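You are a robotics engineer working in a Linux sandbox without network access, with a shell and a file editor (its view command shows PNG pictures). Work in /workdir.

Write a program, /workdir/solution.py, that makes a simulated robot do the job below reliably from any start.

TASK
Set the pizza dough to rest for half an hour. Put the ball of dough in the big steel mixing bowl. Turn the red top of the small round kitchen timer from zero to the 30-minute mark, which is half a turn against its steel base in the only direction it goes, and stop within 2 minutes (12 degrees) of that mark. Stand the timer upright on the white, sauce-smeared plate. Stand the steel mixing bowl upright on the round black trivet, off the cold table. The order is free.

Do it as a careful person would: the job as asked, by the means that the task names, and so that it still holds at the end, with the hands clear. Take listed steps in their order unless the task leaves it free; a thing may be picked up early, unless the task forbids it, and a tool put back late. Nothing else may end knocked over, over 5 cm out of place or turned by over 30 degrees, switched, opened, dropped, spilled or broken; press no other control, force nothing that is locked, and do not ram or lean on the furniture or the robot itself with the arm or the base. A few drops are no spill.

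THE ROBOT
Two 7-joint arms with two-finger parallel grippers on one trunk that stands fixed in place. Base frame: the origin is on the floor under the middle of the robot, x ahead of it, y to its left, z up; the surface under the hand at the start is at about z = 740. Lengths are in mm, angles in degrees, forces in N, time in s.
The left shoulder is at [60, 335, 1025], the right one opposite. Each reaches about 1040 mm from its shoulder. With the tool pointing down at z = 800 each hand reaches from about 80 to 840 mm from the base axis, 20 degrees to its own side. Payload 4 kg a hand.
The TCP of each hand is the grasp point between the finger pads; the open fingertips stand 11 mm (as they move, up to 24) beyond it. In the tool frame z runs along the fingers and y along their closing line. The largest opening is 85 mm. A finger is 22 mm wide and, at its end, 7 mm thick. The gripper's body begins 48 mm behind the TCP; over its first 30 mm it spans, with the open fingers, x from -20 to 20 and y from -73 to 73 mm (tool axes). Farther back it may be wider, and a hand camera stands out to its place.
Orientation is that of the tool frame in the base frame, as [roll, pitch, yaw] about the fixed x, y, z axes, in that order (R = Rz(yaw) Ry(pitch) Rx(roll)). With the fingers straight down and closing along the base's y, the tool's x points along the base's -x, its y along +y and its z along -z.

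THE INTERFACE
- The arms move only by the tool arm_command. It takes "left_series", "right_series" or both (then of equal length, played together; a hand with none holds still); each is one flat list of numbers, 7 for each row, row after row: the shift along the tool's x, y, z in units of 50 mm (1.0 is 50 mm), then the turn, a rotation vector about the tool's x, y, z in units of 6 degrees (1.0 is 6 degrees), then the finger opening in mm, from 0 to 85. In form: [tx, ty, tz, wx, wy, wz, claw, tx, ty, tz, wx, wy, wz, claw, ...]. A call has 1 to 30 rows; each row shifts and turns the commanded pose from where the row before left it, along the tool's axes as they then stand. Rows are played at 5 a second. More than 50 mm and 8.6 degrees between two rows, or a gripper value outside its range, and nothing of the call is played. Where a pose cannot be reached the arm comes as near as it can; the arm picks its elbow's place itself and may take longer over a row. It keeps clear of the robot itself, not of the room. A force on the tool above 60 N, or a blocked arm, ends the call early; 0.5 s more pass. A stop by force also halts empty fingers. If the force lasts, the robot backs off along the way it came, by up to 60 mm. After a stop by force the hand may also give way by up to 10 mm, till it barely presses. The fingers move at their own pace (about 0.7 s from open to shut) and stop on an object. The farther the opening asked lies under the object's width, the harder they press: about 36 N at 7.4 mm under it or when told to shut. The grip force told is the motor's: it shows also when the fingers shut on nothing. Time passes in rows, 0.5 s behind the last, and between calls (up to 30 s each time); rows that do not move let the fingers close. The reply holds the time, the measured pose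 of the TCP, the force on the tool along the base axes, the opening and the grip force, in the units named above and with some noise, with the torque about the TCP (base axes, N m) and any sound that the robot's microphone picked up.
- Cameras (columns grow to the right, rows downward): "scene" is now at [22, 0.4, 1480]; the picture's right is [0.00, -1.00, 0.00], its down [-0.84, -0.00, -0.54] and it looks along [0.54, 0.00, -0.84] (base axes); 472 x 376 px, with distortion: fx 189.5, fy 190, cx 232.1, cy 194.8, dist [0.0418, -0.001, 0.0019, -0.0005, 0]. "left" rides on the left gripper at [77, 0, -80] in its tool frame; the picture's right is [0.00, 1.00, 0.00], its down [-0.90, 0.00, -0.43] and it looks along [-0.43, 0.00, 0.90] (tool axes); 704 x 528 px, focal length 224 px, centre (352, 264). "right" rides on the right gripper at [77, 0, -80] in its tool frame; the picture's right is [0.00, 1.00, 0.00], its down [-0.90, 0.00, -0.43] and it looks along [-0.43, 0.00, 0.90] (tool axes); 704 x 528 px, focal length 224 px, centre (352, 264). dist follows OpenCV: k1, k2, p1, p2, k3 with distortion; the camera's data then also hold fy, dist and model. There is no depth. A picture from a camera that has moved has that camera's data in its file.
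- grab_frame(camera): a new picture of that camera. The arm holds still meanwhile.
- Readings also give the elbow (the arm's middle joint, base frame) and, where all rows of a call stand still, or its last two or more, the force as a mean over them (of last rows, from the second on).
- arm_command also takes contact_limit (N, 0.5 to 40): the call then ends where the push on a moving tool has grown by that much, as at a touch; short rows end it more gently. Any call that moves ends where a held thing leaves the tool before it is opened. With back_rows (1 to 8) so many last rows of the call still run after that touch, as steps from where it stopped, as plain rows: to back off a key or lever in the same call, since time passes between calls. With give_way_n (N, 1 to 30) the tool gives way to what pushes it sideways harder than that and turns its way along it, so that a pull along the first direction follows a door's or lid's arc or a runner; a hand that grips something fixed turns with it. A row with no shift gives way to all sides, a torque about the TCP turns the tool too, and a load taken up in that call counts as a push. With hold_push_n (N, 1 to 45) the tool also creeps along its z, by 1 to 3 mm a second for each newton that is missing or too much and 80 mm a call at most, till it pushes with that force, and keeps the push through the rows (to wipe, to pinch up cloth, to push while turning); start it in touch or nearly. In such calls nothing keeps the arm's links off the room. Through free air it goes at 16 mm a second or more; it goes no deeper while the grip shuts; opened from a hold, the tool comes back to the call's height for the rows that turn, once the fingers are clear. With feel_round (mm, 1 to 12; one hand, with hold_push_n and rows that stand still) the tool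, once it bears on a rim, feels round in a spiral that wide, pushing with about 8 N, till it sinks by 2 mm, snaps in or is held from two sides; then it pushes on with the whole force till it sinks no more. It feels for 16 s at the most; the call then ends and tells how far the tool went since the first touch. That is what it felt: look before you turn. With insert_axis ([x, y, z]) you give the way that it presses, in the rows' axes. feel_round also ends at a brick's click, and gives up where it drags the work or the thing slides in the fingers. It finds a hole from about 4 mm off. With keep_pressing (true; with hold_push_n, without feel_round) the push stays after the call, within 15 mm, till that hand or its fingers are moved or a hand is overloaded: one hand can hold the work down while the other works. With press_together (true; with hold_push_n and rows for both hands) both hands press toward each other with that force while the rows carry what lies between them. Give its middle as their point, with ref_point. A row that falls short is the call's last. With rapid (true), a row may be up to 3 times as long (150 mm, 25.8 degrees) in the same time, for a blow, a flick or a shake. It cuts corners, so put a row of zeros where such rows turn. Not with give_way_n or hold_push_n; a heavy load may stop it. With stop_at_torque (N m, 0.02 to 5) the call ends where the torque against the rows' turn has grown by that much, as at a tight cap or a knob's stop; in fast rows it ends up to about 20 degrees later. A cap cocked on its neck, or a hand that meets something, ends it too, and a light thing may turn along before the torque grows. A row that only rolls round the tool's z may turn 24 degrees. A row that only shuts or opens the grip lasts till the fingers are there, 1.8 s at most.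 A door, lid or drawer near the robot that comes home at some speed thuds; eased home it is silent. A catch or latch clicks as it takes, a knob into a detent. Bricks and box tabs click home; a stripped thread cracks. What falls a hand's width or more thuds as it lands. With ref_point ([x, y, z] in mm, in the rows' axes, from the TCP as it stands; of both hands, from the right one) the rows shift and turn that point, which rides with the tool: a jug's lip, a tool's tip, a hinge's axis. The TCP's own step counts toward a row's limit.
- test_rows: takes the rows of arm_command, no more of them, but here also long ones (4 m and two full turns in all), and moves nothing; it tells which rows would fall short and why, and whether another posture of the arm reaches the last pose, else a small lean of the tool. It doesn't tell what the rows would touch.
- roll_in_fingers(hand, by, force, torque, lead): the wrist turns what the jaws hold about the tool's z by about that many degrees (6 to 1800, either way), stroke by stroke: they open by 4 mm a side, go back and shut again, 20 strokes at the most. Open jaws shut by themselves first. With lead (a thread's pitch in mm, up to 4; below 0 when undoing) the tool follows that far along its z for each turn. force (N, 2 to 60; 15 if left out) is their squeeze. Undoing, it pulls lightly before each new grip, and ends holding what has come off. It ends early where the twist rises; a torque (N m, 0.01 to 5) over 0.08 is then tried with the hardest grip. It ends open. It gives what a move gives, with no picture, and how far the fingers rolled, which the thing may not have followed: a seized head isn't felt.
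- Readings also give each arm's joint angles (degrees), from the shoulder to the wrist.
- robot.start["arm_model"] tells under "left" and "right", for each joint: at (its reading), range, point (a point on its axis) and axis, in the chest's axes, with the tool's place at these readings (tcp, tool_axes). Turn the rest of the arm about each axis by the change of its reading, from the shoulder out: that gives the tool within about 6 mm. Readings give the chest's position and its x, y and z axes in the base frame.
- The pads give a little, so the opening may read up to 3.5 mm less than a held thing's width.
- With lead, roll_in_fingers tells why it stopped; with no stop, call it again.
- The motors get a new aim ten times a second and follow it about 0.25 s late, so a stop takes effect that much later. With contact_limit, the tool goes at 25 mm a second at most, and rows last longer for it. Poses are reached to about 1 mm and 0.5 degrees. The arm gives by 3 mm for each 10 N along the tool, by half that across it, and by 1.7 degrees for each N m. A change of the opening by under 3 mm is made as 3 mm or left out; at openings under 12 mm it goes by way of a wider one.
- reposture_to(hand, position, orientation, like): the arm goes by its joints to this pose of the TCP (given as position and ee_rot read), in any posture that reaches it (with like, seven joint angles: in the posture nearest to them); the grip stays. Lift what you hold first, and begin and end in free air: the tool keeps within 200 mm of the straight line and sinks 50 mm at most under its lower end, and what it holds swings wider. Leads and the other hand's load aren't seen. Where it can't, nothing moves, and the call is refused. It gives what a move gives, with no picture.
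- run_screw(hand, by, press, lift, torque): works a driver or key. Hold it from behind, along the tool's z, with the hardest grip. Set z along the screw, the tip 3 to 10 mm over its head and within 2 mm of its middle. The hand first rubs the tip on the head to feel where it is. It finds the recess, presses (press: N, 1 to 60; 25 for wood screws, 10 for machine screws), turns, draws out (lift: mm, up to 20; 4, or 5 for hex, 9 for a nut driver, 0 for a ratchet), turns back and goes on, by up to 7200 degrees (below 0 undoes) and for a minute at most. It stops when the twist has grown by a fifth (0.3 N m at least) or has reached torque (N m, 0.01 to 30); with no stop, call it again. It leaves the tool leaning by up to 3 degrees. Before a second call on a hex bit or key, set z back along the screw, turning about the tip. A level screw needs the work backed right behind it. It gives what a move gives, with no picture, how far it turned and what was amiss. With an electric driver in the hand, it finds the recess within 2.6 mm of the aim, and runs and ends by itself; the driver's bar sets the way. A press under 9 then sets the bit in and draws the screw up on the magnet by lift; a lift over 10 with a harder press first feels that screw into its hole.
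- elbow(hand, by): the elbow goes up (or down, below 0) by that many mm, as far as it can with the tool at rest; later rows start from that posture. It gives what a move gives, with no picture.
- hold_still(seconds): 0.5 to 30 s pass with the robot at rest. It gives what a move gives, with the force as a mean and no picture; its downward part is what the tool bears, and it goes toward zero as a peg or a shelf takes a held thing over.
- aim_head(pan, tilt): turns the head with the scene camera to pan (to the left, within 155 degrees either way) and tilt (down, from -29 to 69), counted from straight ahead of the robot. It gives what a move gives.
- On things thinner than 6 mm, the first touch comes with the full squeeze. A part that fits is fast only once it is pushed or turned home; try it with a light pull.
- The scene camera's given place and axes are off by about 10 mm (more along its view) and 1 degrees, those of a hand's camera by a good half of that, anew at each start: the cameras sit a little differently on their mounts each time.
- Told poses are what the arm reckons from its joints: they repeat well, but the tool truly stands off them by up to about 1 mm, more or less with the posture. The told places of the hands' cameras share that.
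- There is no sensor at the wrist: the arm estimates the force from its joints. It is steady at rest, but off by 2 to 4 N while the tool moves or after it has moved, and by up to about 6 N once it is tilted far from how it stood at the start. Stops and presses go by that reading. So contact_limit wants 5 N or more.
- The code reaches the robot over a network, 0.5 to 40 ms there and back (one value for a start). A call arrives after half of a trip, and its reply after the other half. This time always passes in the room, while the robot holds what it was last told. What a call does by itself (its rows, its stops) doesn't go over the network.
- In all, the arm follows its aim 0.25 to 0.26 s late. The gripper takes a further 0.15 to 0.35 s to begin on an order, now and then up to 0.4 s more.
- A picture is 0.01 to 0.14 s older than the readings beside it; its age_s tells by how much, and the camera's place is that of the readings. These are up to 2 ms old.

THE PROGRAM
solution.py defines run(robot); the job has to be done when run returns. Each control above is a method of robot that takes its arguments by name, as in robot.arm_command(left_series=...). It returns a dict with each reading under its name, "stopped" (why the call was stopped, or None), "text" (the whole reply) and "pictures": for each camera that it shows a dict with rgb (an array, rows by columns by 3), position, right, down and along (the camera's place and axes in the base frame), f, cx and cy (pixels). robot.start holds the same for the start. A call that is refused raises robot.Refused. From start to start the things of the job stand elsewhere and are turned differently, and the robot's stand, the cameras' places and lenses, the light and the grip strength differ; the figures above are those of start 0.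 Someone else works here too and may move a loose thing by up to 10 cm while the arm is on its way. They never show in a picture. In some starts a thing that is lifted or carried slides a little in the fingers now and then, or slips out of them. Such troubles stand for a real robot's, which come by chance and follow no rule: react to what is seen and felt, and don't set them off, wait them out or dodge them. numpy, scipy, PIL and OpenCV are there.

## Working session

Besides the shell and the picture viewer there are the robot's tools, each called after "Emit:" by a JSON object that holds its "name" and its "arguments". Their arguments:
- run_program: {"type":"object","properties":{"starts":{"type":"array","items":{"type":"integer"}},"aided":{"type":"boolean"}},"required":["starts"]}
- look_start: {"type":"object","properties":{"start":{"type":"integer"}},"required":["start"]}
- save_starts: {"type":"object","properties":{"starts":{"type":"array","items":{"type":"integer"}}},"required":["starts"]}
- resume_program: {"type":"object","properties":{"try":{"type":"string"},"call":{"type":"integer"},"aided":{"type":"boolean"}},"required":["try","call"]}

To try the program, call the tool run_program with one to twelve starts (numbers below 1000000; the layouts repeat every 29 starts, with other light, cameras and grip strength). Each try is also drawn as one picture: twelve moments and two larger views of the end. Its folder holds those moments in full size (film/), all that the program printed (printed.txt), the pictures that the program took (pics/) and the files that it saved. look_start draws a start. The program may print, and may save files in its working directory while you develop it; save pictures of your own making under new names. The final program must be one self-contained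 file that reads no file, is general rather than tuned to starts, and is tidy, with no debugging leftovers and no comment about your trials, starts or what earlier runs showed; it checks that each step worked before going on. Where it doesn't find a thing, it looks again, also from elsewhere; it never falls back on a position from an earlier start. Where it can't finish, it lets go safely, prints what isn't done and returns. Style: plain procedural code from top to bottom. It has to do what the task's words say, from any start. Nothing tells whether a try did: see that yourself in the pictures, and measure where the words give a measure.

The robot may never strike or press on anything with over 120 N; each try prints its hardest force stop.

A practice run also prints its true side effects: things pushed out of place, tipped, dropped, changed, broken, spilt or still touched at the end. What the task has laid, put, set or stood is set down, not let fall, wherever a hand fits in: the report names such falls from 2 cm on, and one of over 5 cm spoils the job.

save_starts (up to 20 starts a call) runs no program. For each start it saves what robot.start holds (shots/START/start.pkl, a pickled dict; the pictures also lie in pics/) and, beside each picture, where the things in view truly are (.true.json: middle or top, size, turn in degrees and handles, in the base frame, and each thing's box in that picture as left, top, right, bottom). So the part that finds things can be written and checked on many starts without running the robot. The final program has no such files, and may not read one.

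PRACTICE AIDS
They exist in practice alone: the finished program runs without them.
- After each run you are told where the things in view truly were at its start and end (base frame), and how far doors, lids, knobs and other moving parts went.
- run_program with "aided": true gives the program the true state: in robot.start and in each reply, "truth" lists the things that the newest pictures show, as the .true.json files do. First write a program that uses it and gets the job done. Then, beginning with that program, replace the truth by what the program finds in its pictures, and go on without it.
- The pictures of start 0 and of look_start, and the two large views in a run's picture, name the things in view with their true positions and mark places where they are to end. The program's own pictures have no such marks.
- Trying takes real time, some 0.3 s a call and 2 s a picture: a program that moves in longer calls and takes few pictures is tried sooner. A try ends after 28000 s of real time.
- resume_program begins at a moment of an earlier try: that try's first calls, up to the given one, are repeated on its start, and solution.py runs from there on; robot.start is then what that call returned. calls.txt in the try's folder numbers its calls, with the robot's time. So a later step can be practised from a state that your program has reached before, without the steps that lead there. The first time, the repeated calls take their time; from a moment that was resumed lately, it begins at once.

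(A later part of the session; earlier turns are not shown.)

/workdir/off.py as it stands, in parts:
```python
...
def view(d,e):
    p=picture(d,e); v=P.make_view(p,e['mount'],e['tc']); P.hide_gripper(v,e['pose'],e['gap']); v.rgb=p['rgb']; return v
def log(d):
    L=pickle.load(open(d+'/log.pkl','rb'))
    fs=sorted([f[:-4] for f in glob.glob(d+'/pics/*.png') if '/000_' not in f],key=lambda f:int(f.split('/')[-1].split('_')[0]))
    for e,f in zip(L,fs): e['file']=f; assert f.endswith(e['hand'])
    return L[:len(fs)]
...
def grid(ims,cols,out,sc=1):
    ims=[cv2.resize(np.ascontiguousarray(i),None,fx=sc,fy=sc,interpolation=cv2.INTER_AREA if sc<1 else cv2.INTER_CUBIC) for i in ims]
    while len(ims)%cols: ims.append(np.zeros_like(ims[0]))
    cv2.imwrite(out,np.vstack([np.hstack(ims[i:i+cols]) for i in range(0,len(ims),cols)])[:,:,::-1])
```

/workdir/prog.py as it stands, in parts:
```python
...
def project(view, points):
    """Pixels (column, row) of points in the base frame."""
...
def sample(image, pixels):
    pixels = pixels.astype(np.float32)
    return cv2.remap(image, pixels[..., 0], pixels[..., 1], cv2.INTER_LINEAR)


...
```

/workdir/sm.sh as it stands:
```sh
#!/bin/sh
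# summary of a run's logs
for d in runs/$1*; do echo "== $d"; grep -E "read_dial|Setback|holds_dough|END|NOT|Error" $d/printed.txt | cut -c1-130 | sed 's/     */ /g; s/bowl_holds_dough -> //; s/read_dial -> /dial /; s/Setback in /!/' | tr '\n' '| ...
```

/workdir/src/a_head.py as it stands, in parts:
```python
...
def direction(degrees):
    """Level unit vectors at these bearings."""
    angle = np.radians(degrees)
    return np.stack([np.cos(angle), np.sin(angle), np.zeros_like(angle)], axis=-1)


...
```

Emit:
{"name": "run_program", "arguments": {"starts": [128,120,122,135,134,144,142,116,119,157,131,123], "aided": true}}

```text
start 128: the program ran to its end; ended at 182 s after 109 calls; force stops 0; side effects: none; picture: runs/029_start128/film.png
truly, at the start (base frame, mm): dough ball middle [870.0, 50.0, 765.0]; steel mixing bowl middle [764.0, 311.0, 802.0], turned 72.0 degrees; dial middle [513.0, 212.0, 788.0], turned to 0.0 degrees (shut 0.0, open 355.0); kitchen timer middle [513.0, 212.0, 757.0], turned -91.0 degrees; side plate middle [620.0, 25.0, 750.0], turned 174.0 degrees; trivet middle [850.0, -130.0, 749.0], turned -90.0 degrees
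truly, at the end (base frame, mm): dough ball middle [842.0, -132.0, 789.0]; steel mixing bowl middle [842.0, -129.0, 820.0], turned 72.0 degrees; dial middle [625.0, 24.0, 794.0], turned to 179.8 degrees (shut 0.0, open 355.0); kitchen timer middle [625.0, 24.0, 763.0], turned -121.0 degrees; side plate middle [620.0, 25.0, 750.0], turned 174.0 degrees; trivet middle [850.0, -130.0, 749.0], turned -90.0 degrees; kitchen scale tare button middle [754.0, -375.0, 759.0], slid to -0.0 (shut 0.0, open 2.0)
truly, parts that move: dial turns from 0 (shut) to 355 (open) degrees: 0 at the start, 0 to 186.9 on the way, 179.8 at the end; kitchen scale tare button slides from 0 (shut) to 2 (open) mm: -0 at the start, -0 to -0 on the way, -0 at the end

start 120: the program ran to its end; ended at 229 s after 153 calls; force stops 0; side effects: none; picture: runs/029_start120/film.png
truly, at the start (base frame, mm): dough ball middle [820.0, -50.0, 765.0]; steel mixing bowl middle [745.0, 279.0, 802.0], turned -109.0 degrees; dial middle [655.0, -14.0, 788.0], turned to 0.0 degrees (shut 0.0, open 355.0); kitchen timer middle [655.0, -14.0, 757.0], turned -168.0 degrees; side plate middle [539.0, -248.0, 750.0], turned 10.0 degrees; trivet middle [848.0, -210.0, 749.0], turned -177.0 degrees
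truly, at the end (base frame, mm): dough ball middle [846.0, -217.0, 789.0]; steel mixing bowl middle [851.0, -214.0, 820.0], turned -109.0 degrees; dial middle [552.0, -251.0, 794.0], turned to 179.9 degrees (shut 0.0, open 355.0); kitchen timer middle [552.0, -251.0, 763.0], turned 158.0 degrees; side plate middle [539.0, -248.0, 750.0], turned 10.0 degrees; trivet middle [848.0, -210.0, 749.0], turned -177.0 degrees; kitchen scale tare button middle [704.0, -475.0, 759.0], slid to -0.0 (shut 0.0, open 2.0)
truly, parts that move: dial turns from 0 (shut) to 355 (open) degrees: 0 at the start, 0 to 186.7 on the way, 179.9 at the end; kitchen scale tare button slides from 0 (shut) to 2 (open) mm: -0 at the start, -0 to -0 on the way, -0 at the end

start 122: the program ran to its end; ended at 199 s after 124 calls; force stops 0; side effects: none; picture: runs/029_start122/film.png
truly, at the start (base frame, mm): dough ball middle [870.0, -50.0, 765.0]; steel mixing bowl middle [729.0, 226.0, 802.0], turned 25.0 degrees; dial middle [591.0, -40.0, 788.0], turned to 0.0 degrees (shut 0.0, open 355.0); kitchen timer middle [591.0, -40.0, 757.0], turned 104.0 degrees; side plate middle [566.0, -295.0, 750.0], turned -21.0 degrees; trivet middle [850.0, -230.0, 749.0], turned -90.0 degrees
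truly, at the end (base frame, mm): dough ball middle [844.0, -229.0, 792.0]; steel mixing bowl middle [854.0, -227.0, 820.0], turned 33.0 degrees; dial middle [568.0, -298.0, 794.0], turned to 177.0 degrees (shut 0.0, open 355.0); kitchen timer middle [568.0, -298.0, 763.0], turned 77.0 degrees; side plate middle [566.0, -295.0, 750.0], turned -21.0 degrees; trivet middle [850.0, -230.0, 749.0], turned -90.0 degrees
truly, parts that move: dial turns from 0 (shut) to 355 (open) degrees: 0 at the start, 0 to 183.9 on the way, 177 at the end; kitchen scale tare button slides from 0 (shut) to 2 (open) mm: -0 at the start, -0 to -0 on the way, -0 at the end

start 135: the program ran to its end; ended at 171 s after 105 calls; force stops 0; side effects: none; picture: runs/029_start135/film.png
truly, at the start (base frame, mm): dough ball middle [870.0, -50.0, 765.0]; steel mixing bowl middle [772.0, 242.0, 802.0], turned -4.0 degrees; dial middle [658.0, -27.0, 788.0], turned to 0.0 degrees (shut 0.0, open 355.0); kitchen timer middle [658.0, -27.0, 757.0], turned 125.0 degrees; side plate middle [580.0, -299.0, 750.0], turned -165.0 degrees; trivet middle [850.0, -230.0, 749.0], turned -90.0 degrees
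truly, at the end (base frame, mm): dough ball middle [841.0, -234.0, 791.0]; steel mixing bowl middle [849.0, -231.0, 820.0], turned 0.0 degrees; dial middle [589.0, -298.0, 794.0], turned to 174.7 degrees (shut 0.0, open 355.0); kitchen timer middle [589.0, -298.0, 763.0], turned 97.0 degrees; side plate middle [580.0, -299.0, 750.0], turned -165.0 degrees; trivet middle [850.0, -230.0, 749.0], turned -90.0 degrees
truly, parts that move: dial turns from 0 (shut) to 355 (open) degrees: 0 at the start, 0 to 181.7 on the way, 174.7 at the end; kitchen scale tare button slides from 0 (shut) to 2 (open) mm: -0 at the start, -0 to -0 on the way, -0 at the end

start 134: the program ran to its end; ended at 211 s after 135 calls; force stops 0; side effects: none; picture: runs/029_start134/film.png
truly, at the start (base frame, mm): dough ball middle [870.0, 0.0, 765.0]; steel mixing bowl middle [754.0, 211.0, 802.0], turned 178.0 degrees; dial middle [700.0, 11.0, 788.0], turned to 0.0 degrees (shut 0.0, open 355.0); kitchen timer middle [700.0, 11.0, 757.0], turned 161.0 degrees; side plate middle [578.0, -296.0, 750.0], turned -177.0 degrees; trivet middle [850.0, -180.0, 749.0], turned -90.0 degrees
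truly, at the end (base frame, mm): dough ball middle [844.0, -173.0, 792.0]; steel mixing bowl middle [853.0, -173.0, 820.0], turned -175.0 degrees; dial middle [590.0, -297.0, 794.0], turned to 176.0 degrees (shut 0.0, open 355.0); kitchen timer middle [590.0, -297.0, 763.0], turned 82.0 degrees; side plate middle [578.0, -296.0, 750.0], turned -177.0 degrees; trivet middle [850.0, -180.0, 749.0], turned -90.0 degrees
truly, parts that move: dial turns from 0 (shut) to 355 (open) degrees: 0 at the start, 0 to 182.6 on the way, 176 at the end; kitchen scale tare button slides from 0 (shut) to 2 (open) mm: -0 at the start, -0 to -0 on the way, -0 at the end

start 144: the program ran to its end; ended at 212 s after 134 calls; force stops 0; side effects: none; picture: runs/029_start144/film.png
truly, at the start (base frame, mm): dough ball middle [820.0, 0.0, 765.0]; steel mixing bowl middle [802.0, 338.0, 802.0], turned 88.0 degrees; dial middle [518.0, -24.0, 788.0], turned to 0.0 degrees (shut 0.0, open 355.0); kitchen timer middle [518.0, -24.0, 757.0], turned -160.0 degrees; side plate middle [535.0, -195.0, 750.0], turned 170.0 degrees; trivet middle [817.0, -162.0, 749.0], turned 90.0 degrees
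truly, at the end (base frame, mm): dough ball middle [811.0, -166.0, 790.0]; steel mixing bowl middle [816.0, -164.0, 820.0], turned 87.0 degrees; dial middle [547.0, -197.0, 794.0], turned to 175.9 degrees (shut 0.0, open 355.0); kitchen timer middle [547.0, -197.0, 763.0], turned 163.0 degrees; side plate middle [535.0, -195.0, 750.0], turned 170.0 degrees; trivet middle [817.0, -162.0, 749.0], turned 90.0 degrees; kitchen scale tare button middle [704.0, -425.0, 759.0], slid to -0.0 (shut 0.0, open 2.0)
truly, parts that move: dial turns from 0 (shut) to 355 (open) degrees: 0 at the start, 0 to 183.2 on the way, 175.9 at the end; kitchen scale tare button slides from 0 (shut) to 2 (open) mm: -0 at the start, -0 to -0 on the way, -0 at the end

start 142: the program ran to its end; ended at 217 s after 131 calls; force stops 0; side effects: none; picture: runs/029_start142/film.png
truly, at the start (base frame, mm): dough ball middle [870.0, -50.0, 765.0]; steel mixing bowl middle [793.0, 287.0, 802.0], turned 64.0 degrees; dial middle [566.0, 47.0, 788.0], turned to 0.0 degrees (shut 0.0, open 355.0); kitchen timer middle [566.0, 47.0, 757.0], turned -108.0 degrees; side plate middle [580.0, -232.0, 750.0], turned -9.0 degrees; trivet middle [808.0, -222.0, 749.0], turned 83.0 degrees
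truly, at the end (base frame, mm): dough ball middle [795.0, -217.0, 790.0]; steel mixing bowl middle [803.0, -215.0, 820.0], turned 62.0 degrees; dial middle [582.0, -230.0, 794.0], turned to 178.1 degrees (shut 0.0, open 355.0); kitchen timer middle [582.0, -230.0, 763.0], turned -148.0 degrees; side plate middle [580.0, -232.0, 750.0], turned -9.0 degrees; trivet middle [808.0, -222.0, 749.0], turned 83.0 degrees
truly, parts that move: dial turns from 0 (shut) to 355 (open) degrees: 0 at the start, 0 to 185.4 on the way, 178.1 at the end; kitchen scale tare button slides from 0 (shut) to 2 (open) mm: -0 at the start, -0 to -0 on the way, -0 at the end

start 116: the program ran to its end; ended at 186 s after 107 calls; force stops 0; side effects: none; picture: runs/029_start116/film.png
truly, at the start (base frame, mm): dough ball middle [820.0, -50.0, 765.0]; steel mixing bowl middle [690.0, 276.0, 802.0], turned 62.0 degrees; dial middle [460.0, 31.0, 788.0], turned to 0.0 degrees (shut 0.0, open 355.0); kitchen timer middle [460.0, 31.0, 757.0], turned 78.0 degrees; side plate middle [513.0, -408.0, 750.0], turned -105.0 degrees; trivet middle [828.0, -212.0, 749.0], turned 179.0 degrees
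truly, at the end (base frame, mm): dough ball middle [824.0, -207.0, 790.0]; steel mixing bowl middle [829.0, -205.0, 820.0], turned 65.0 degrees; dial middle [516.0, -404.0, 794.0], turned to 180.6 degrees (shut 0.0, open 355.0); kitchen timer middle [516.0, -404.0, 763.0], turned 27.0 degrees; side plate middle [513.0, -408.0, 750.0], turned -105.0 degrees; trivet middle [828.0, -212.0, 749.0], turned 179.0 degrees; kitchen scale tare button middle [704.0, -475.0, 759.0], slid to -0.0 (shut 0.0, open 2.0)
truly, parts that move: dial turns from 0 (shut) to 355 (open) degrees: 0 at the start, 0 to 187.9 on the way, 180.6 at the end; kitchen scale tare button slides from 0 (shut) to 2 (open) mm: -0 at the start, -0 to -0 on the way, -0 at the end

start 119: the program ran to its end; ended at 171 s after 107 calls; force stops 0; side effects: none; picture: runs/029_start119/film.png
truly, at the start (base frame, mm): dough ball middle [870.0, 0.0, 765.0]; steel mixing bowl middle [735.0, 273.0, 802.0], turned -17.0 degrees; dial middle [575.0, -33.0, 788.0], turned to 0.0 degrees (shut 0.0, open 355.0); kitchen timer middle [575.0, -33.0, 757.0], turned -15.0 degrees; side plate middle [554.0, -289.0, 750.0], turned 62.0 degrees; trivet middle [850.0, -180.0, 749.0], turned -90.0 degrees
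truly, at the end (base frame, mm): dough ball middle [850.0, -177.0, 790.0]; steel mixing bowl middle [857.0, -176.0, 820.0], turned -12.0 degrees; dial middle [555.0, -292.0, 794.0], turned to 179.1 degrees (shut 0.0, open 355.0); kitchen timer middle [555.0, -292.0, 763.0], turned -40.0 degrees; side plate middle [554.0, -289.0, 750.0], turned 62.0 degrees; trivet middle [850.0, -180.0, 749.0], turned -90.0 degrees
truly, parts that move: dial turns from 0 (shut) to 355 (open) degrees: 0 at the start, 0 to 186 on the way, 179.1 at the end; kitchen scale tare button slides from 0 (shut) to 2 (open) mm: -0 at the start, -0 to -0 on the way, -0 at the end

start 157: the program ran to its end; ended at 212 s after 136 calls; force stops 0; side effects: none; picture: runs/029_start157/film.png
truly, at the start (base frame, mm): dough ball middle [870.0, 50.0, 765.0]; steel mixing bowl middle [764.0, 311.0, 802.0], turned 72.0 degrees; dial middle [513.0, 212.0, 788.0], turned to 0.0 degrees (shut 0.0, open 355.0); kitchen timer middle [513.0, 212.0, 757.0], turned -91.0 degrees; side plate middle [620.0, 25.0, 750.0], turned 174.0 degrees; trivet middle [850.0, -130.0, 749.0], turned -90.0 degrees
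truly, at the end (base frame, mm): dough ball middle [842.0, -132.0, 790.0]; steel mixing bowl middle [850.0, -127.0, 820.0], turned 81.0 degrees; dial middle [631.0, 21.0, 794.0], turned to 175.4 degrees (shut 0.0, open 355.0); kitchen timer middle [631.0, 21.0, 763.0], turned -137.0 degrees; side plate middle [620.0, 25.0, 750.0], turned 174.0 degrees; trivet middle [850.0, -130.0, 749.0], turned -90.0 degrees; kitchen scale tare button middle [754.0, -375.0, 759.0], slid to -0.0 (shut 0.0, open 2.0)
truly, parts that move: dial turns from 0 (shut) to 355 (open) degrees: 0 at the start, 0 to 182.2 on the way, 175.4 at the end; kitchen scale tare button slides from 0 (shut) to 2 (open) mm: -0 at the start, -0 to -0 on the way, -0 at the end

start 131: the program ran to its end; ended at 204 s after 135 calls; force stops 0; side effects: none; picture: runs/029_start131/film.png
truly, at the start (base frame, mm): dough ball middle [820.0, 50.0, 765.0]; steel mixing bowl middle [695.0, 302.0, 802.0], turned 114.0 degrees; dial middle [584.0, 74.0, 788.0], turned to 0.0 degrees (shut 0.0, open 355.0); kitchen timer middle [584.0, 74.0, 757.0], turned 173.0 degrees; side plate middle [531.0, -211.0, 750.0], turned 11.0 degrees; trivet middle [857.0, -107.0, 749.0], turned -87.0 degrees
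truly, at the end (base frame, mm): dough ball middle [858.0, -113.0, 789.0]; steel mixing bowl middle [860.0, -109.0, 820.0], turned 119.0 degrees; dial middle [536.0, -211.0, 794.0], turned to 179.9 degrees (shut 0.0, open 355.0); kitchen timer middle [536.0, -211.0, 763.0], turned 179.0 degrees; side plate middle [531.0, -211.0, 750.0], turned 11.0 degrees; trivet middle [857.0, -107.0, 749.0], turned -87.0 degrees; kitchen scale tare button middle [704.0, -375.0, 759.0], slid to -0.0 (shut 0.0, open 2.0)
truly, parts that move: dial turns from 0 (shut) to 355 (open) degrees: 0 at the start, 0 to 186.6 on the way, 179.9 at the end; kitchen scale tare button slides from 0 (shut) to 2 (open) mm: -0 at the start, -0 to -0 on the way, -0 at the end

start 123: the program ran to its end; ended at 174 s after 106 calls; force stops 0; side effects: none; picture: runs/029_start123/film.png
truly, at the start (base frame, mm): dough ball middle [820.0, 0.0, 765.0]; steel mixing bowl middle [768.0, 270.0, 802.0], turned 97.0 degrees; dial middle [463.0, 103.0, 788.0], turned to 0.0 degrees (shut 0.0, open 355.0); kitchen timer middle [463.0, 103.0, 757.0], turned -108.0 degrees; side plate middle [497.0, -208.0, 750.0], turned -96.0 degrees; trivet middle [789.0, -174.0, 749.0], turned 5.0 degrees
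truly, at the end (base frame, mm): dough ball middle [777.0, -173.0, 790.0]; steel mixing bowl middle [782.0, -170.0, 820.0], turned 99.0 degrees; dial middle [505.0, -209.0, 794.0], turned to 174.9 degrees (shut 0.0, open 355.0); kitchen timer middle [505.0, -209.0, 763.0], turned -142.0 degrees; side plate middle [497.0, -208.0, 750.0], turned -96.0 degrees; trivet middle [789.0, -174.0, 749.0], turned 5.0 degrees; kitchen scale tare button middle [704.0, -425.0, 759.0], slid to -0.0 (shut 0.0, open 2.0)
truly, parts that move: dial turns from 0 (shut) to 355 (open) degrees: 0 at the start, 0 to 182.1 on the way, 174.9 at the end; kitchen scale tare button slides from 0 (shut) to 2 (open) mm: -0 at the start, -0 to -0 on the way, -0 at the end
```

```bash
cd /workdir && ./sm.sh 029; cat > gaps.sh <<'E'
for d in runs/$1*; do echo -n "$d: untwist $(grep -c ' untwist ' $d/printed.txt) "; grep "put_bowl_on_trivet" $d/printed.txt | grep -v "close_in\|release" | python -c "
import sys,re
o=[]
for l in sys.stdin:
    g=re.findall(r'gap ([0-9.]+)/',l); t=re.findall(r'\]/(\d+)',l)
    if len(g)==2: o.append(f\"{l.split()[2][:4]} {float(g[0]):.0f},{float(g[1]):.0f}/{t[0] if t else ''}\")
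print(' | '.join(o[:9]))"; done
E
sh gaps.sh 029
```

```text
== runs/029_start116
 False | False | True | dial 187.0 185.3| True | True |END clock 186.3 calls 107 cpu 7.7|

== runs/029_start119
 False | False | True | dial 183.0 183.3| True | True |END clock 170.9 calls 107 cpu 7.5|

== runs/029_start120
 False |!put_timer_on_plate: stopped in row 5 (right hand): the held thing left the tool; the commanded pose is now the measured| False | False | True | dial 171.0 171.8| dial 185.0 184.2| True | True |END clock 229.2 calls 153 cpu 9.3|

== runs/029_start122
 False |!put_timer_on_plate: stopped in row 7 (right hand): the held thing left the tool; the commanded pose is now the measured| False | False | True | dial 184.0 181.3| True | True |END clock 199.2 calls 124 cpu 8.8|

== runs/029_start123
 False | False | True | dial 180.0 179.3| True | True |END clock 173.6 calls 106 cpu 7.3|

== runs/029_start128
 False | False | True | dial 187.0 184.2| True | True |END clock 181.9 calls 109 cpu 7.6|

== runs/029_start131
 False | False | True | dial 178.0 179.7| dial 184.0 184.1| True | True |END clock 204.1 calls 135 cpu 7.9|

== runs/029_start134
 False | False | True | dial 175.0 174.3| dial 182.0 180.1| True | True |END clock 210.9 calls 135 cpu 7.8|

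== runs/029_start135
 False | False | True | dial 180.0 179.0| True | True |END clock 171.3 calls 105 cpu 7.8|

== runs/029_start142
 False |!put_timer_on_plate: stopped in row 5 (right hand): the held thing left the tool; the commanded pose is now the measured| False | False | True | dial 181.0 182.6| True | True |END clock 216.5 calls 131 cpu 9.2|

== runs/029_start144
 False | False | True | dial 169.0 169.4| dial 182.0 180.6| True | True |END clock 211.8 calls 134 cpu 8.0|

== runs/029_start157
 False | False | True | dial 178.0 175.3| dial 183.0 179.7| True | True |END clock 212.3 calls 136 cpu 8.0|

runs/029_start116: untwist 3 set_ 20,19/2 | lift 19,17/7 | put_ 19,17/7 | put_ 19,17/7 | put_ 19,17/7 | lowe 19,16/7 | lowe 19,16/6
runs/029_start119: untwist 3 set_ 20,21/3 | lift 19,19/8 | put_ 19,17/8 | put_ 19,17/8 | put_ 19,17/8 | lowe 19,17/7 | lowe 19,16/7
runs/029_start120: untwist 3 set_ 23,23/2 | lift 20,20/4 | put_ 20,21/5 | put_ 20,21/5 | put_ 19,21/5 | lowe 19,21/5 | lowe 20,21/4
runs/029_start122: untwist 3 set_ 22,19/5 | lift 21,18/6 | put_ 21,19/6 | put_ 20,18/7 | put_ 20,18/7 | lowe 20,18/7 | lowe 20,18/7
runs/029_start123: untwist 3 set_ 19,18/2 | lift 20,17/3 | put_ 18,18/4 | put_ 18,18/4 | put_ 18,18/4 | lowe 18,18/3
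runs/029_start128: untwist 3 set_ 23,20/0 | draw 22,20/1 | lift 22,20/1 | put_ 22,20/2 | put_ 22,20/3 | put_ 21,20/3 | lowe 20,20/4
runs/029_start131: untwist 3 set_ 21,19/1 | lift 20,19/1 | put_ 18,19/5 | put_ 18,19/5 | put_ 18,19/5 | lowe 18,18/6
runs/029_start134: untwist 3 set_ 24,19/3 | lift 22,17/5 | put_ 20,17/6 | put_ 20,17/6 | put_ 20,17/7 | lowe 19,17/7
runs/029_start135: untwist 3 set_ 19,22/3 | lift 18,21/5 | put_ 18,21/6 | put_ 18,21/6 | put_ 18,21/6 | lowe 18,21/6
runs/029_start142: untwist 3 set_ 20,20/2 | draw 20,20/2 | lift 20,19/3 | put_ 19,18/4 | put_ 19,18/4 | put_ 18,18/4 | lowe 18,18/2
runs/029_start144: untwist 3 set_ 22,22/2 | draw 21,22/2 | lift 21,21/2 | put_ 20,21/4 | put_ 20,21/4 | put_ 20,21/5 | lowe 20,20/5
runs/029_start157: untwist 3 set_ 21,19/2 | draw 21,19/2 | lift 20,19/3 | put_ 20,19/4 | put_ 20,19/4 | put_ 20,19/5 | lowe 20,19/5
```

```bash
cd /workdir && cat > tilt.py <<'E'
import sys,re,glob,numpy as np
for d in sorted(sum((glob.glob(f'runs/{a}_start*') for a in sys.argv[1:]),[])):
    o=[]
    L=[l for l in open(d+'/printed.txt') if 'put_bowl_on_trivet' in l and ' R [' in l and ' L [' in l and 'T[' in l]
    k=[i for i,l in enumerate(L) if 'take_hold' in l]; m=[i for i,l in enumerate(L) if 'lower' in l]
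    if not k or not m: continue
    for l in (L[k[0]-1],L[k[0]],L[m[0]-1]):
        a=np.array(re.search(r' L \[([^]]*)\]',l)[1].split(),float); b=np.array(re.search(r' R \[([^]]*)\]',l)[1].split(),float)
        t=np.array(re.search(r'T\[([^]]*)\]',l)[1].split(','),float); tilt=re.search(r'\]/(\d+)',l)[1]
        e=t-(a+b)/2
        o.append(f"d({e[0]:5.1f},{e[1]:5.1f}) depth {e[2]+62.5:4.1f} dz {a[2]-b[2]:4.1f} /{tilt}")
    print(d[5:],' | '.join(o))
E
python tilt.py 016 017 029
```

```text
016_start61 d( -0.5, -2.1) depth 12.5 dz  0.5 /0 | d( -0.2,  0.4) depth 14.6 dz  2.7 /1 | d(  3.0,  1.2) depth 15.0 dz  1.7 /4
016_start62 d(  3.6,  3.9) depth 13.0 dz -0.2 /0 | d(  1.1, -0.5) depth 16.1 dz  2.0 /3 | d(  3.0, -0.9) depth 14.8 dz -2.7 /5
016_start64 d(  1.8, -1.1) depth 13.3 dz  2.4 /0 | d(  2.3, -0.7) depth 13.0 dz  2.1 /1 | d(  4.0,  0.8) depth 11.6 dz  2.4 /3
016_start66 d( -1.6,  3.8) depth 12.7 dz -1.2 /0 | d( -1.2,  0.5) depth 14.8 dz  0.0 /1 | d( -1.1,  1.2) depth 14.6 dz  0.6 /1
016_start69 d( -0.0, -2.3) depth 12.3 dz  1.1 /0 | d(  0.0,  0.2) depth 15.1 dz  2.0 /0 | d(  0.0, -1.2) depth 14.8 dz -4.3 /2
016_start71 d( -0.8, -3.1) depth 13.0 dz  3.4 /0 | d( -2.1, -1.2) depth 15.7 dz  3.2 /0 | d( -2.1, -2.1) depth 14.5 dz -2.3 /1
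016_start72 d( -0.0,  4.1) depth 12.2 dz  1.2 /0 | d( -0.3,  1.4) depth 14.6 dz  1.2 /1 | d( -0.2,  0.4) depth 14.6 dz -3.3 /2
016_start73 d(  1.2, -3.1) depth 13.4 dz  3.8 /0 | d(  2.0, -1.6) depth 15.2 dz  5.1 /0 | d(  3.0, -2.2) depth 14.3 dz -3.4 /3
016_start75 d( -0.7,  2.5) depth 12.8 dz -1.7 /0 | d( -0.1,  0.5) depth 15.8 dz  3.5 /1 | d(  0.2,  0.7) depth 15.1 dz -0.6 /1
016_start76 d(  0.0,  3.6) depth 13.2 dz  4.0 /0 | d( -4.5, -2.8) depth 16.2 dz  4.0 /4 | d(  0.0, -3.2) depth  9.0 dz  7.2 /7
016_start78 d(  1.0, -3.1) depth 12.9 dz  2.5 /0 | d(  0.5, -0.1) depth 15.2 dz  3.0 /1 | d( -0.5, -1.5) depth 13.5 dz -3.1 /2
016_start84 d( -1.5,  2.6) depth 12.6 dz  0.4 /0 | d( -1.5,  0.0) depth 14.8 dz  2.0 /1 | d( -1.1, -0.2) depth 15.5 dz  2.8 /2
017_start103 d( -0.6, -1.8) depth 13.2 dz  0.1 /0 | d( -0.2, -0.6) depth 15.7 dz  3.0 /0 | d(  0.7, -1.7) depth 15.5 dz -5.4 /2
017_start108 d(  0.5, -2.1) depth 13.0 dz  2.6 /0 | d( -0.5, -0.6) depth 14.9 dz  4.6 /1 | d(  0.2, -0.4) depth 14.5 dz  3.1 /1
017_start109 d(  3.8, -4.8) depth 13.1 dz  1.4 /0 | d(  3.4, -0.4) depth 16.0 dz  2.5 /1 | d(  4.2, -1.1) depth 15.6 dz -0.3 /2
017_start110 d(  0.8, -5.7) depth 12.1 dz  2.5 /0 | d(  0.9, -2.2) depth 14.5 dz  4.4 /1 | d(  1.9,  0.2) depth 14.8 dz  2.8 /2
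017_start112 d(  0.9, -1.2) depth 12.8 dz -0.9 /0 | d(  0.8,  0.3) depth 15.5 dz  0.4 /1 | d(  2.5, -0.4) depth 15.8 dz -2.9 /2
017_start87 d(  1.6, -1.8) depth 12.2 dz  1.9 /0 | d( -2.0,  0.1) depth 14.0 dz  1.7 /3 | d(  2.7,  1.6) depth 13.8 dz  0.3 /6
017_start89 d(  0.0, -4.1) depth 12.8 dz  2.1 /0 | d(  0.1, -0.6) depth 14.9 dz  4.3 /0 | d(  1.2, -1.2) depth 15.0 dz  2.1 /1
017_start92 d(  0.6, -1.1) depth 12.4 dz -2.8 /0 | d(  1.2,  0.4) depth 14.6 dz -1.3 /0 | d( -0.7, -2.8) depth 12.2 dz -7.1 /3
017_start94 d(  0.2,  0.6) depth 13.8 dz  1.7 /0 | d( -0.2, -0.6) depth 16.1 dz  2.2 /0 | d(  1.2, -1.7) depth 15.5 dz -5.8 /2
017_start96 d(  0.3, -2.4) depth 13.2 dz  1.8 /0 | d(  0.0, -0.4) depth 15.5 dz  2.8 /0 | d(  1.1, -1.9) depth 14.3 dz -0.6 /2
017_start97 d(  2.6,  3.1) depth 12.9 dz  1.5 /0 | d(  1.8,  0.5) depth 14.6 dz  2.0 /1 | d(  2.1,  0.0) depth 14.5 dz -1.2 /1
017_start99 d(  1.0,  4.9) depth 11.9 dz  0.0 /0 | d(  0.5,  0.4) depth 14.5 dz  0.1 /0 | d( -1.5, -2.4) depth 12.3 dz -5.1 /3
029_start116 d(  0.3, -4.5) depth 14.1 dz -1.7 /0 | d( -1.1,  1.1) depth 15.9 dz  0.8 /2 | d(  3.2,  2.8) depth 13.4 dz  1.4 /7
029_start119 d(  2.4,  4.3) depth 15.1 dz  1.3 /0 | d(  3.2,  0.9) depth 16.0 dz  2.5 /3 | d(  5.5,  1.4) depth 14.5 dz  3.9 /8
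029_start120 d(  3.2,  2.0) depth 14.2 dz  2.7 /0 | d(  4.0, -0.2) depth 15.2 dz  2.6 /2 | d(  5.0, -2.5) depth 13.1 dz  0.7 /5
029_start122 d(  3.9,  4.1) depth 16.1 dz  2.7 /0 | d( -1.0,  1.8) depth 18.0 dz  2.5 /5 | d(  5.0,  0.9) depth 15.6 dz  0.3 /7
029_start123 d( -1.1, -3.5) depth 19.7 dz  1.2 /0 | d( -2.4, -0.1) depth 21.1 dz  1.8 /2 | d( -3.6, -1.3) depth 20.3 dz -0.9 /4
029_start128 d( -4.3, -0.7) depth 20.0 dz  0.3 /0 | d( -4.5,  0.8) depth 21.1 dz  0.2 /0 | d( -2.0,  0.7) depth 20.9 dz -2.3 /3
029_start131 d( -0.3, -4.6) depth 18.1 dz -2.6 /0 | d( -0.1,  0.0) depth 20.4 dz -1.6 /1 | d(  3.3, -1.0) depth 21.1 dz -5.5 /5
029_start134 d(  2.7,  2.5) depth 16.7 dz -2.0 /0 | d( -0.2,  2.1) depth 18.4 dz -1.5 /3 | d(  2.8,  2.6) depth 19.1 dz  2.0 /7
029_start135 d( -3.0,  0.0) depth 14.4 dz -3.0 /0 | d( -3.2, -0.3) depth 16.6 dz -2.2 /3 | d( -1.3, -0.6) depth 16.3 dz -2.0 /6
029_start142 d(  0.2,  2.2) depth 19.6 dz  1.8 /0 | d( -2.4,  1.1) depth 21.5 dz  1.5 /2 | d( -1.7,  2.1) depth 20.5 dz  0.0 /4
029_start144 d( -0.0, -1.4) depth 18.7 dz  5.6 /0 | d( -1.9,  1.0) depth 21.0 dz  4.8 /2 | d(  0.9, -0.9) depth 21.0 dz -3.1 /5
029_start157 d( -0.8,  1.2) depth 20.5 dz -0.1 /0 | d( -3.3,  1.1) depth 22.2 dz -0.9 /2 | d( -0.7,  0.4) depth 21.8 dz -2.6 /5
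```

```bash
cd /workdir && cat off.py && python - <<'E'
import off
L=off.log('runs/029_start119')
for e in L:
    if 'put_bowl' in e['who']: print(e['n'],e['who'],e['hand'],e['truth']['steel mixing bowl'],e['truth']['dough ball']['centre'])
E
```

```text
import pickle,glob,json,numpy as np,cv2,importlib
import prog as P
N={'bowl':'steel mixing bowl','plate':'side plate','trivet':'trivet','dough':'dough ball','timer':'kitchen timer'}
def picture(d,e):
    b=e['file']
    p=json.load(open(b+'.json')); p={k:(np.array(v) if isinstance(v,list) else v) for k,v in p.items()}
    p['rgb']=cv2.imread(b+'.png')[:,:,::-1].copy(); return p
def view(d,e):
    p=picture(d,e); v=P.make_view(p,e['mount'],e['tc']); P.hide_gripper(v,e['pose'],e['gap']); v.rgb=p['rgb']; return v
def log(d):
    L=pickle.load(open(d+'/log.pkl','rb'))
    fs=sorted([f[:-4] for f in glob.glob(d+'/pics/*.png') if '/000_' not in f],key=lambda f:int(f.split('/')[-1].split('_')[0]))
    for e,f in zip(L,fs): e['file']=f; assert f.endswith(e['hand'])
    return L[:len(fs)]
def scans(d):
    out=[];cur=[]
    for e in log(d):
        if e['who'].startswith('read_timer'): cur.append(e)
        elif cur: out.append(cur);cur=[]
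    return out
def grid(ims,cols,out,sc=1):
    ims=[cv2.resize(np.ascontiguousarray(i),None,fx=sc,fy=sc,interpolation=cv2.INTER_AREA if sc<1 else cv2.INTER_CUBIC) for i in ims]
    while len(ims)%cols: ims.append(np.zeros_like(ims[0]))
    cv2.imwrite(out,np.vstack([np.hstack(ims[i:i+cols]) for i in range(0,len(ims),cols)])[:,:,::-1])
88 close_in<put_bowl_on_trivet left {'name': 'steel mixing bowl', 'centre': [735.0, 273.0, 802.0], 'size': [260.0, 256.0, 125.0], 'yaw': -17.0, 'tilt': 0, 'foot_top_z': [740.0, 865.0]} [729.0, 273.0, 772.0]
89 close_in<put_bowl_on_trivet right {'name': 'steel mixing bowl', 'centre': [735.0, 273.0, 802.0], 'size': [260.0, 256.0, 125.0], 'yaw': -17.0, 'tilt': 0, 'foot_top_z': [740.0, 865.0]} [729.0, 273.0, 772.0]
91 close_in<put_bowl_on_trivet left {'name': 'steel mixing bowl', 'centre': [735.0, 273.0, 802.0], 'size': [260.0, 256.0, 125.0], 'yaw': -17.0, 'tilt': 0, 'foot_top_z': [740.0, 865.0]} [729.0, 273.0, 772.0]
92 close_in<put_bowl_on_trivet right {'name': 'steel mixing bowl', 'centre': [735.0, 273.0, 802.0], 'size': [260.0, 256.0, 125.0], 'yaw': -17.0, 'tilt': 0, 'foot_top_z': [740.0, 865.0]} [729.0, 273.0, 772.0]
97 look_again<put_bowl_on_trivet right {'name': 'steel mixing bowl', 'centre': [811.0, 0.0, 845.0], 'size': [260.0, 256.0, 125.0], 'yaw': -17.0, 'tilt': 8, 'foot_top_z': [760.0, 931.0]} [807.0, 0.0, 814.0]
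99 look_again<put_bowl_on_trivet right {'name': 'steel mixing bowl', 'centre': [819.0, -33.0, 845.0], 'size': [260.0, 256.0, 125.0], 'yaw': -17.0, 'tilt': 8, 'foot_top_z': [760.0, 931.0]} [815.0, -32.0, 815.0]
```

```bash
cd /workdir && cat > rimfit.py <<'E'
import sys,glob,off,numpy as np,cv2,prog as P
from scipy.spatial.transform import Rotation as R
ims=[]
for d in sorted(sum((glob.glob(f'runs/{a}') for a in sys.argv[1:]),[])):
    L=[e for e in off.log(d) if e['who'].startswith('look_again<put_bowl')]
    if not L: continue
    e=L[-1]; v=off.view(d,e); t=e['truth']['steel mixing bowl']; c=np.array(t['centre'])
    g=cv2.GaussianBlur(np.log(v.colour[...,1]+.1),(0,0),1.0); mag=np.tanh(np.hypot(cv2.Sobel(g,5,1,0),cv2.Sobel(g,5,0,1))*3)*v.usable
    ring=P.direction(np.arange(0,360,2.)); best=[]
    for az in range(0,360,10):
      for tl in (t['tilt']-.4,t['tilt'],t['tilt']+.4):
        rv=tl*P.direction(float(az)); M=R.from_rotvec(rv,degrees=True).as_matrix()
        pts=np.stack([c+(r*ring+62.5*P.UP)@M.T for r in (121,129)])
        best.append((P.sample(mag,P.project(v,pts)).mean(),rv[0],rv[1],pts))
    b=max(best,key=lambda b:b[0]); print(d[5:],'tilt',t['tilt'],'roll %.1f pitch %.1f'%b[1:3],'score %.2f'%b[0],'hand tilt %.0f'%e['pose'][4])
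    im=v.rgb.copy()
    for p in P.project(v,b[3]).reshape(-1,2)[::3]: cv2.circle(im,tuple(int(x) for x in p),1,(255,0,0),-1)
    ims.append(im)
off.grid(ims[:4],2,'/tmp/rim.png',0.8)
E
python rimfit.py '029_start*' '016_start76' '016_start62' '017_start87'
```

```text
016_start62 tilt 5 roll -0.0 pitch -4.6 score 0.43 hand tilt 55
016_start76 tilt 7 roll -2.3 pitch -6.2 score 0.44 hand tilt 54
017_start87 tilt 4 roll 1.8 pitch -3.1 score 0.39 hand tilt 54
029_start116 tilt 7 roll 4.2 pitch -5.1 score 0.37 hand tilt 50
029_start119 tilt 8 roll 3.8 pitch -6.6 score 0.44 hand tilt 55
029_start120 tilt 5 roll 0.9 pitch -5.3 score 0.39 hand tilt 55
029_start122 tilt 7 roll 2.3 pitch -6.2 score 0.42 hand tilt 55
029_start123 tilt 4 roll 1.8 pitch -3.1 score 0.35 hand tilt 41
029_start128 tilt 3 roll 0.5 pitch -2.6 score 0.44 hand tilt 41
029_start131 tilt 5 roll -1.7 pitch -4.7 score 0.43 hand tilt 40
029_start134 tilt 6 roll 3.2 pitch -5.5 score 0.43 hand tilt 50
029_start135 tilt 6 roll 1.0 pitch -5.5 score 0.41 hand tilt 55
029_start142 tilt 4 roll 3.1 pitch -2.6 score 0.36 hand tilt 40
029_start144 tilt 4 roll 2.0 pitch -3.5 score 0.41 hand tilt 45
029_start157 tilt 4 roll 1.2 pitch -3.4 score 0.41 hand tilt 40
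```

View /tmp/rim.png

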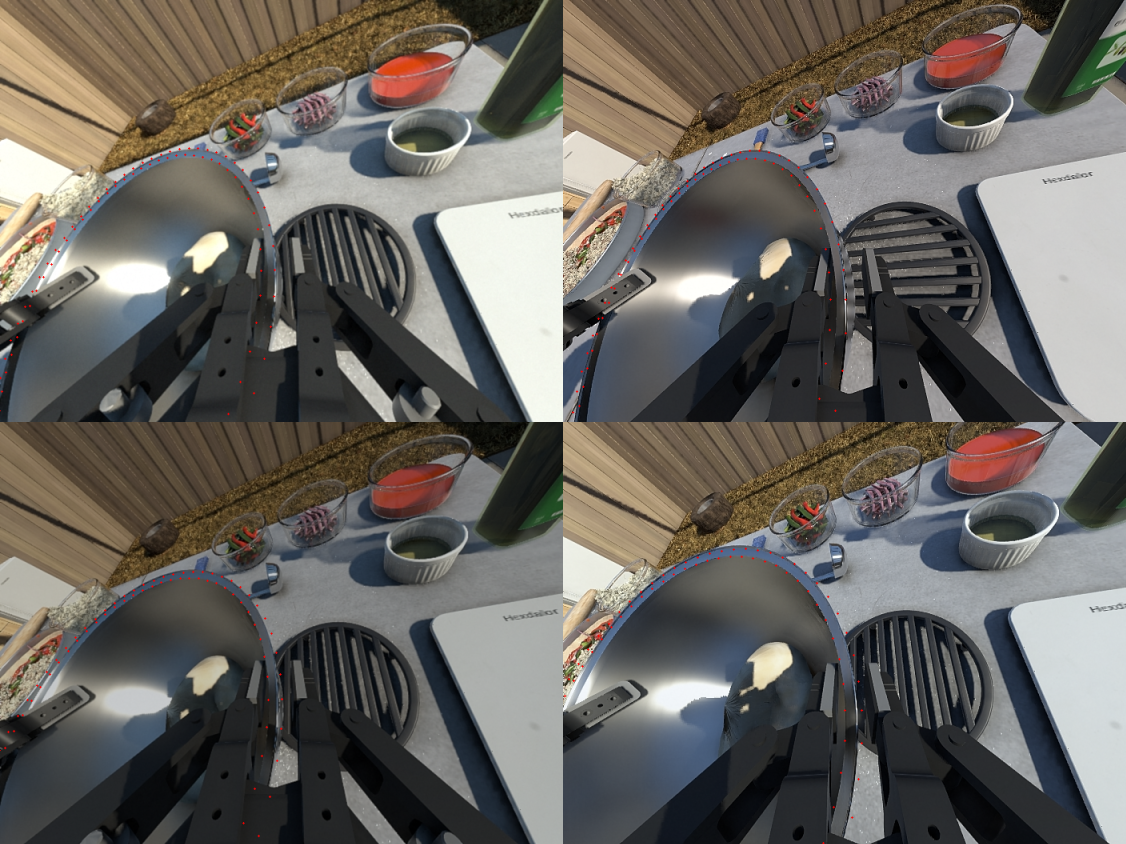

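```bash
cd /workdir && for s in 120 122 142; do echo == $s; grep -v "^     [bptd][a-z]* #" runs/029_start$s/printed.txt | awk '/take_hold<put_timer/{c++} c==1' | head -14 | sed -e 's/F\[[^]]*\]//g' | cut -c1-260; done; python - <<'E'
import off
for s in (120,122,142):
    L=off.log(f'runs/029_start{s}')
    for e in L[:14]:
        t=e['truth'].get('kitchen timer'); print(s,e['n'],e['who'][:20],t['centre'],t.get('tilt'))
E
```

```text
== 120
#14 t30.6 set_jaws<take_hold<put_timer_on_plate R [655.9 -12.8 785.2]  gap 61.9/25.9 T[655.0, -14.0, 757.0]/0
     lift_needed -> 47.0 
#15 t32.2 lift<put_timer_on_plate R [655.4 -12.3 832.8]  gap 51.1/0.1 T[648.0, -3.0, 757.0]/0 stopped in row 5 (right hand): the held thing left the tool; the commanded pose is now the measured one
Setback in put_timer_on_plate: stopped in row 5 (right hand): the held thing left the tool; the commanded pose is now the measured one
#16 t33.6 rise<let_go R [655.4 -12.5 930.4]  gap 0.0/20.8
#17 t35.4 set_jaws<let_go L [ 449.7  430.4 1060.4]  gap 85.0/0.0 R [655.4 -12.4 930.7]  gap 85.0/0.1
#18 t38.6 survey L [ 479.2  260.  1080.3]  gap 85.0/0.0 R [ 480.5 -259.9 1079.7]  gap 84.7/0.0
     bowl_holds_dough -> False 
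#21 t42.1 travel<close_in<put_timer_on_plate L [ 450.8  429.9 1060.5]  gap 85.0/0.0 T[648.0, -3.0, 757.0]/0
#22 t44.6 travel<close_in<put_timer_on_plate R [648.6  -3.2 930.5]  gap 84.7/0.1 T[648.0, -3.0, 757.0]/0
#24 t48.6 close_in<put_timer_on_plate R [649.   -1.2 850.8]  gap 84.7/0.1 T[648.0, -3.0, 757.0]/0
#26 t52.0 close_in<put_timer_on_plate R [649.3  -0.2 785.9]  gap 84.7/0.1 T[648.0, -3.0, 757.0]/0
#28 t52.8 close_in<put_timer_on_plate R [648.3  -0.1 786.4]  gap 84.7/0.0 T[648.0, -3.0, 757.0]/0
== 122
#14 t31.9 set_jaws<take_hold<put_timer_on_plate R [591.6 -38.5 786.2]  gap 62.1/37.3 T[590.0, -39.0, 757.0]/0
     lift_needed -> 47.0 
#15 t33.4 lift<put_timer_on_plate R [591.7 -38.6 833.4]  gap 62.1/37.9 T[590.0, -40.0, 805.0]/0
     timer_slide -> -4 
#17 t35.7 carry_over<put_timer_on_plate R [ 574.6 -198.5  833.2]  gap 0.0/21.4 T[577.0, -138.0, 757.0]/0 stopped in row 7 (right hand): the held thing left the tool; the commanded pose is now the measured one
Setback in put_timer_on_plate: stopped in row 7 (right hand): the held thing left the tool; the commanded pose is now the measured one
#18 t37.0 rise<let_go R [ 574.  -198.6  930.3]  gap 0.0/28.4
#19 t38.7 set_jaws<let_go L [ 449.8  430.5 1059.8]  gap 85.2/0.0 R [ 574.2 -198.6  930.2]  gap 85.2/0.2
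#20 t41.0 survey L [ 479.6  261.2 1079.3]  gap 85.2/0.1 R [ 481.4 -259.5 1079.8]  gap 85.2/0.1
     bowl_holds_dough -> False 
#23 t44.4 travel<close_in<put_timer_on_plate L [ 451.   428.6 1060.1]  gap 85.2/0.0 T[577.0, -138.0, 757.0]/0
#24 t46.9 travel<close_in<put_timer_on_plate R [ 576.4 -140.9  930.7]  gap 85.2/0.0 T[577.0, -138.0, 757.0]/0
#26 t51.6 close_in<put_timer_on_plate R [ 576.5 -140.7  850.1]  gap 85.2/0.1 T[577.0, -138.0, 757.0]/0
#28 t54.9 close_in<put_timer_on_plate R [ 577.6 -140.7  785.5]  gap 85.2/0.0 T[577.0, -138.0, 757.0]/0
== 142
#14 t32.8 set_jaws<take_hold<put_timer_on_plate R [567.2  47.5 787.6]  gap 61.9/22.9 T[566.0, 47.0, 757.0]/0
     lift_needed -> 47.0 
#15 t34.5 lift<put_timer_on_plate R [566.5  47.3 834.1]  gap 61.9/22.9 T[566.0, 47.0, 804.0]/0
     timer_slide -> 0 
#17 t36.2 carry_over<put_timer_on_plate R [571.4 -51.6 833.1]  gap 9.9/1.7 T[589.0, -43.0, 757.0]/0 stopped in row 5 (right hand): the held thing left the tool; the commanded pose is now the measured one
Setback in put_timer_on_plate: stopped in row 5 (right hand): the held thing left the tool; the commanded pose is now the measured one
#18 t37.0 let_go R [571.6 -51.8 833.2]  gap 0.0/17.9
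#19 t38.5 let_go R [565.5  48.1 833.3]  gap 0.0/18.1
#20 t41.8 lower<let_go R [565.8  47.8 778.7]  gap 0.0/18.8
     lower -> -6.2999999999999545 
#21 t43.3 set_jaws<release<let_go R [566.   47.7 778.9]  gap 85.1/0.0
#22 t45.4 rise<release<let_go R [565.7  47.8 929.9]  gap 85.1/0.1
#23 t46.1 set_jaws<let_go L [ 449.8  430.6 1059.4]  gap 85.1/0.2 R [565.8  47.7 929.6]  gap 85.1/0.1
#24 t49.2 survey L [ 479.8  261.3 1079.4]  gap 85.1/0.1 R [ 480.7 -259.9 1079.3]  gap 85.1/0.0
120 4 survey [655.0, -14.0, 757.0] 0
120 5 survey [655.0, -14.0, 757.0] 0
120 8 close_in<put_timer_o [655.0, -14.0, 757.0] 0
120 10 close_in<put_timer_o [655.0, -14.0, 757.0] 0
120 12 close_in<put_timer_o [655.0, -14.0, 757.0] 0
120 19 survey [648.0, -3.0, 757.0] 0
120 20 survey [648.0, -3.0, 757.0] 0
120 23 close_in<put_timer_o [648.0, -3.0, 757.0] 0
120 25 close_in<put_timer_o [648.0, -3.0, 757.0] 0
120 27 close_in<put_timer_o [648.0, -3.0, 757.0] 0
120 31 timer_slide<put_time [646.0, -3.0, 804.0] 0
120 33 look_again<carry_ove [541.0, -251.0, 803.0] 1
120 38 survey [542.0, -250.0, 763.0] 0
120 39 survey [542.0, -250.0, 763.0] 0
122 4 survey [591.0, -40.0, 757.0] 0
122 5 survey [591.0, -40.0, 757.0] 0
122 8 close_in<put_timer_o [591.0, -40.0, 757.0] 0
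122 10 close_in<put_timer_o [591.0, -40.0, 757.0] 0
122 12 close_in<put_timer_o [591.0, -40.0, 757.0] 0
122 16 timer_slide<put_time [590.0, -40.0, 805.0] 0
122 21 survey [577.0, -138.0, 757.0] 0
122 22 survey [577.0, -138.0, 757.0] 0
122 25 close_in<put_timer_o [577.0, -138.0, 757.0] 0
122 27 close_in<put_timer_o [577.0, -138.0, 757.0] 0
122 29 close_in<put_timer_o [577.0, -138.0, 757.0] 0
122 33 timer_slide<put_time [578.0, -139.0, 804.0] 0
122 35 look_again<carry_ove [566.0, -298.0, 804.0] 0
122 40 survey [566.0, -298.0, 763.0] 0
142 4 survey [566.0, 47.0, 757.0] 0
142 5 survey [566.0, 47.0, 757.0] 0
142 8 close_in<put_timer_o [566.0, 47.0, 757.0] 0
142 10 close_in<put_timer_o [566.0, 47.0, 757.0] 0
142 12 close_in<put_timer_o [566.0, 47.0, 757.0] 0
142 16 timer_slide<put_time [566.0, 47.0, 804.0] 0
142 25 survey [589.0, -43.0, 757.0] 0
142 26 survey [589.0, -43.0, 757.0] 0
142 29 close_in<put_timer_o [589.0, -43.0, 757.0] 0
142 31 close_in<put_timer_o [589.0, -43.0, 757.0] 0
142 33 close_in<put_timer_o [589.0, -43.0, 757.0] 0
142 37 timer_slide<put_time [589.0, -43.0, 804.0] 0
142 39 look_again<carry_ove [580.0, -232.0, 805.0] 0
142 44 survey [581.0, -232.0, 763.0] 0
```

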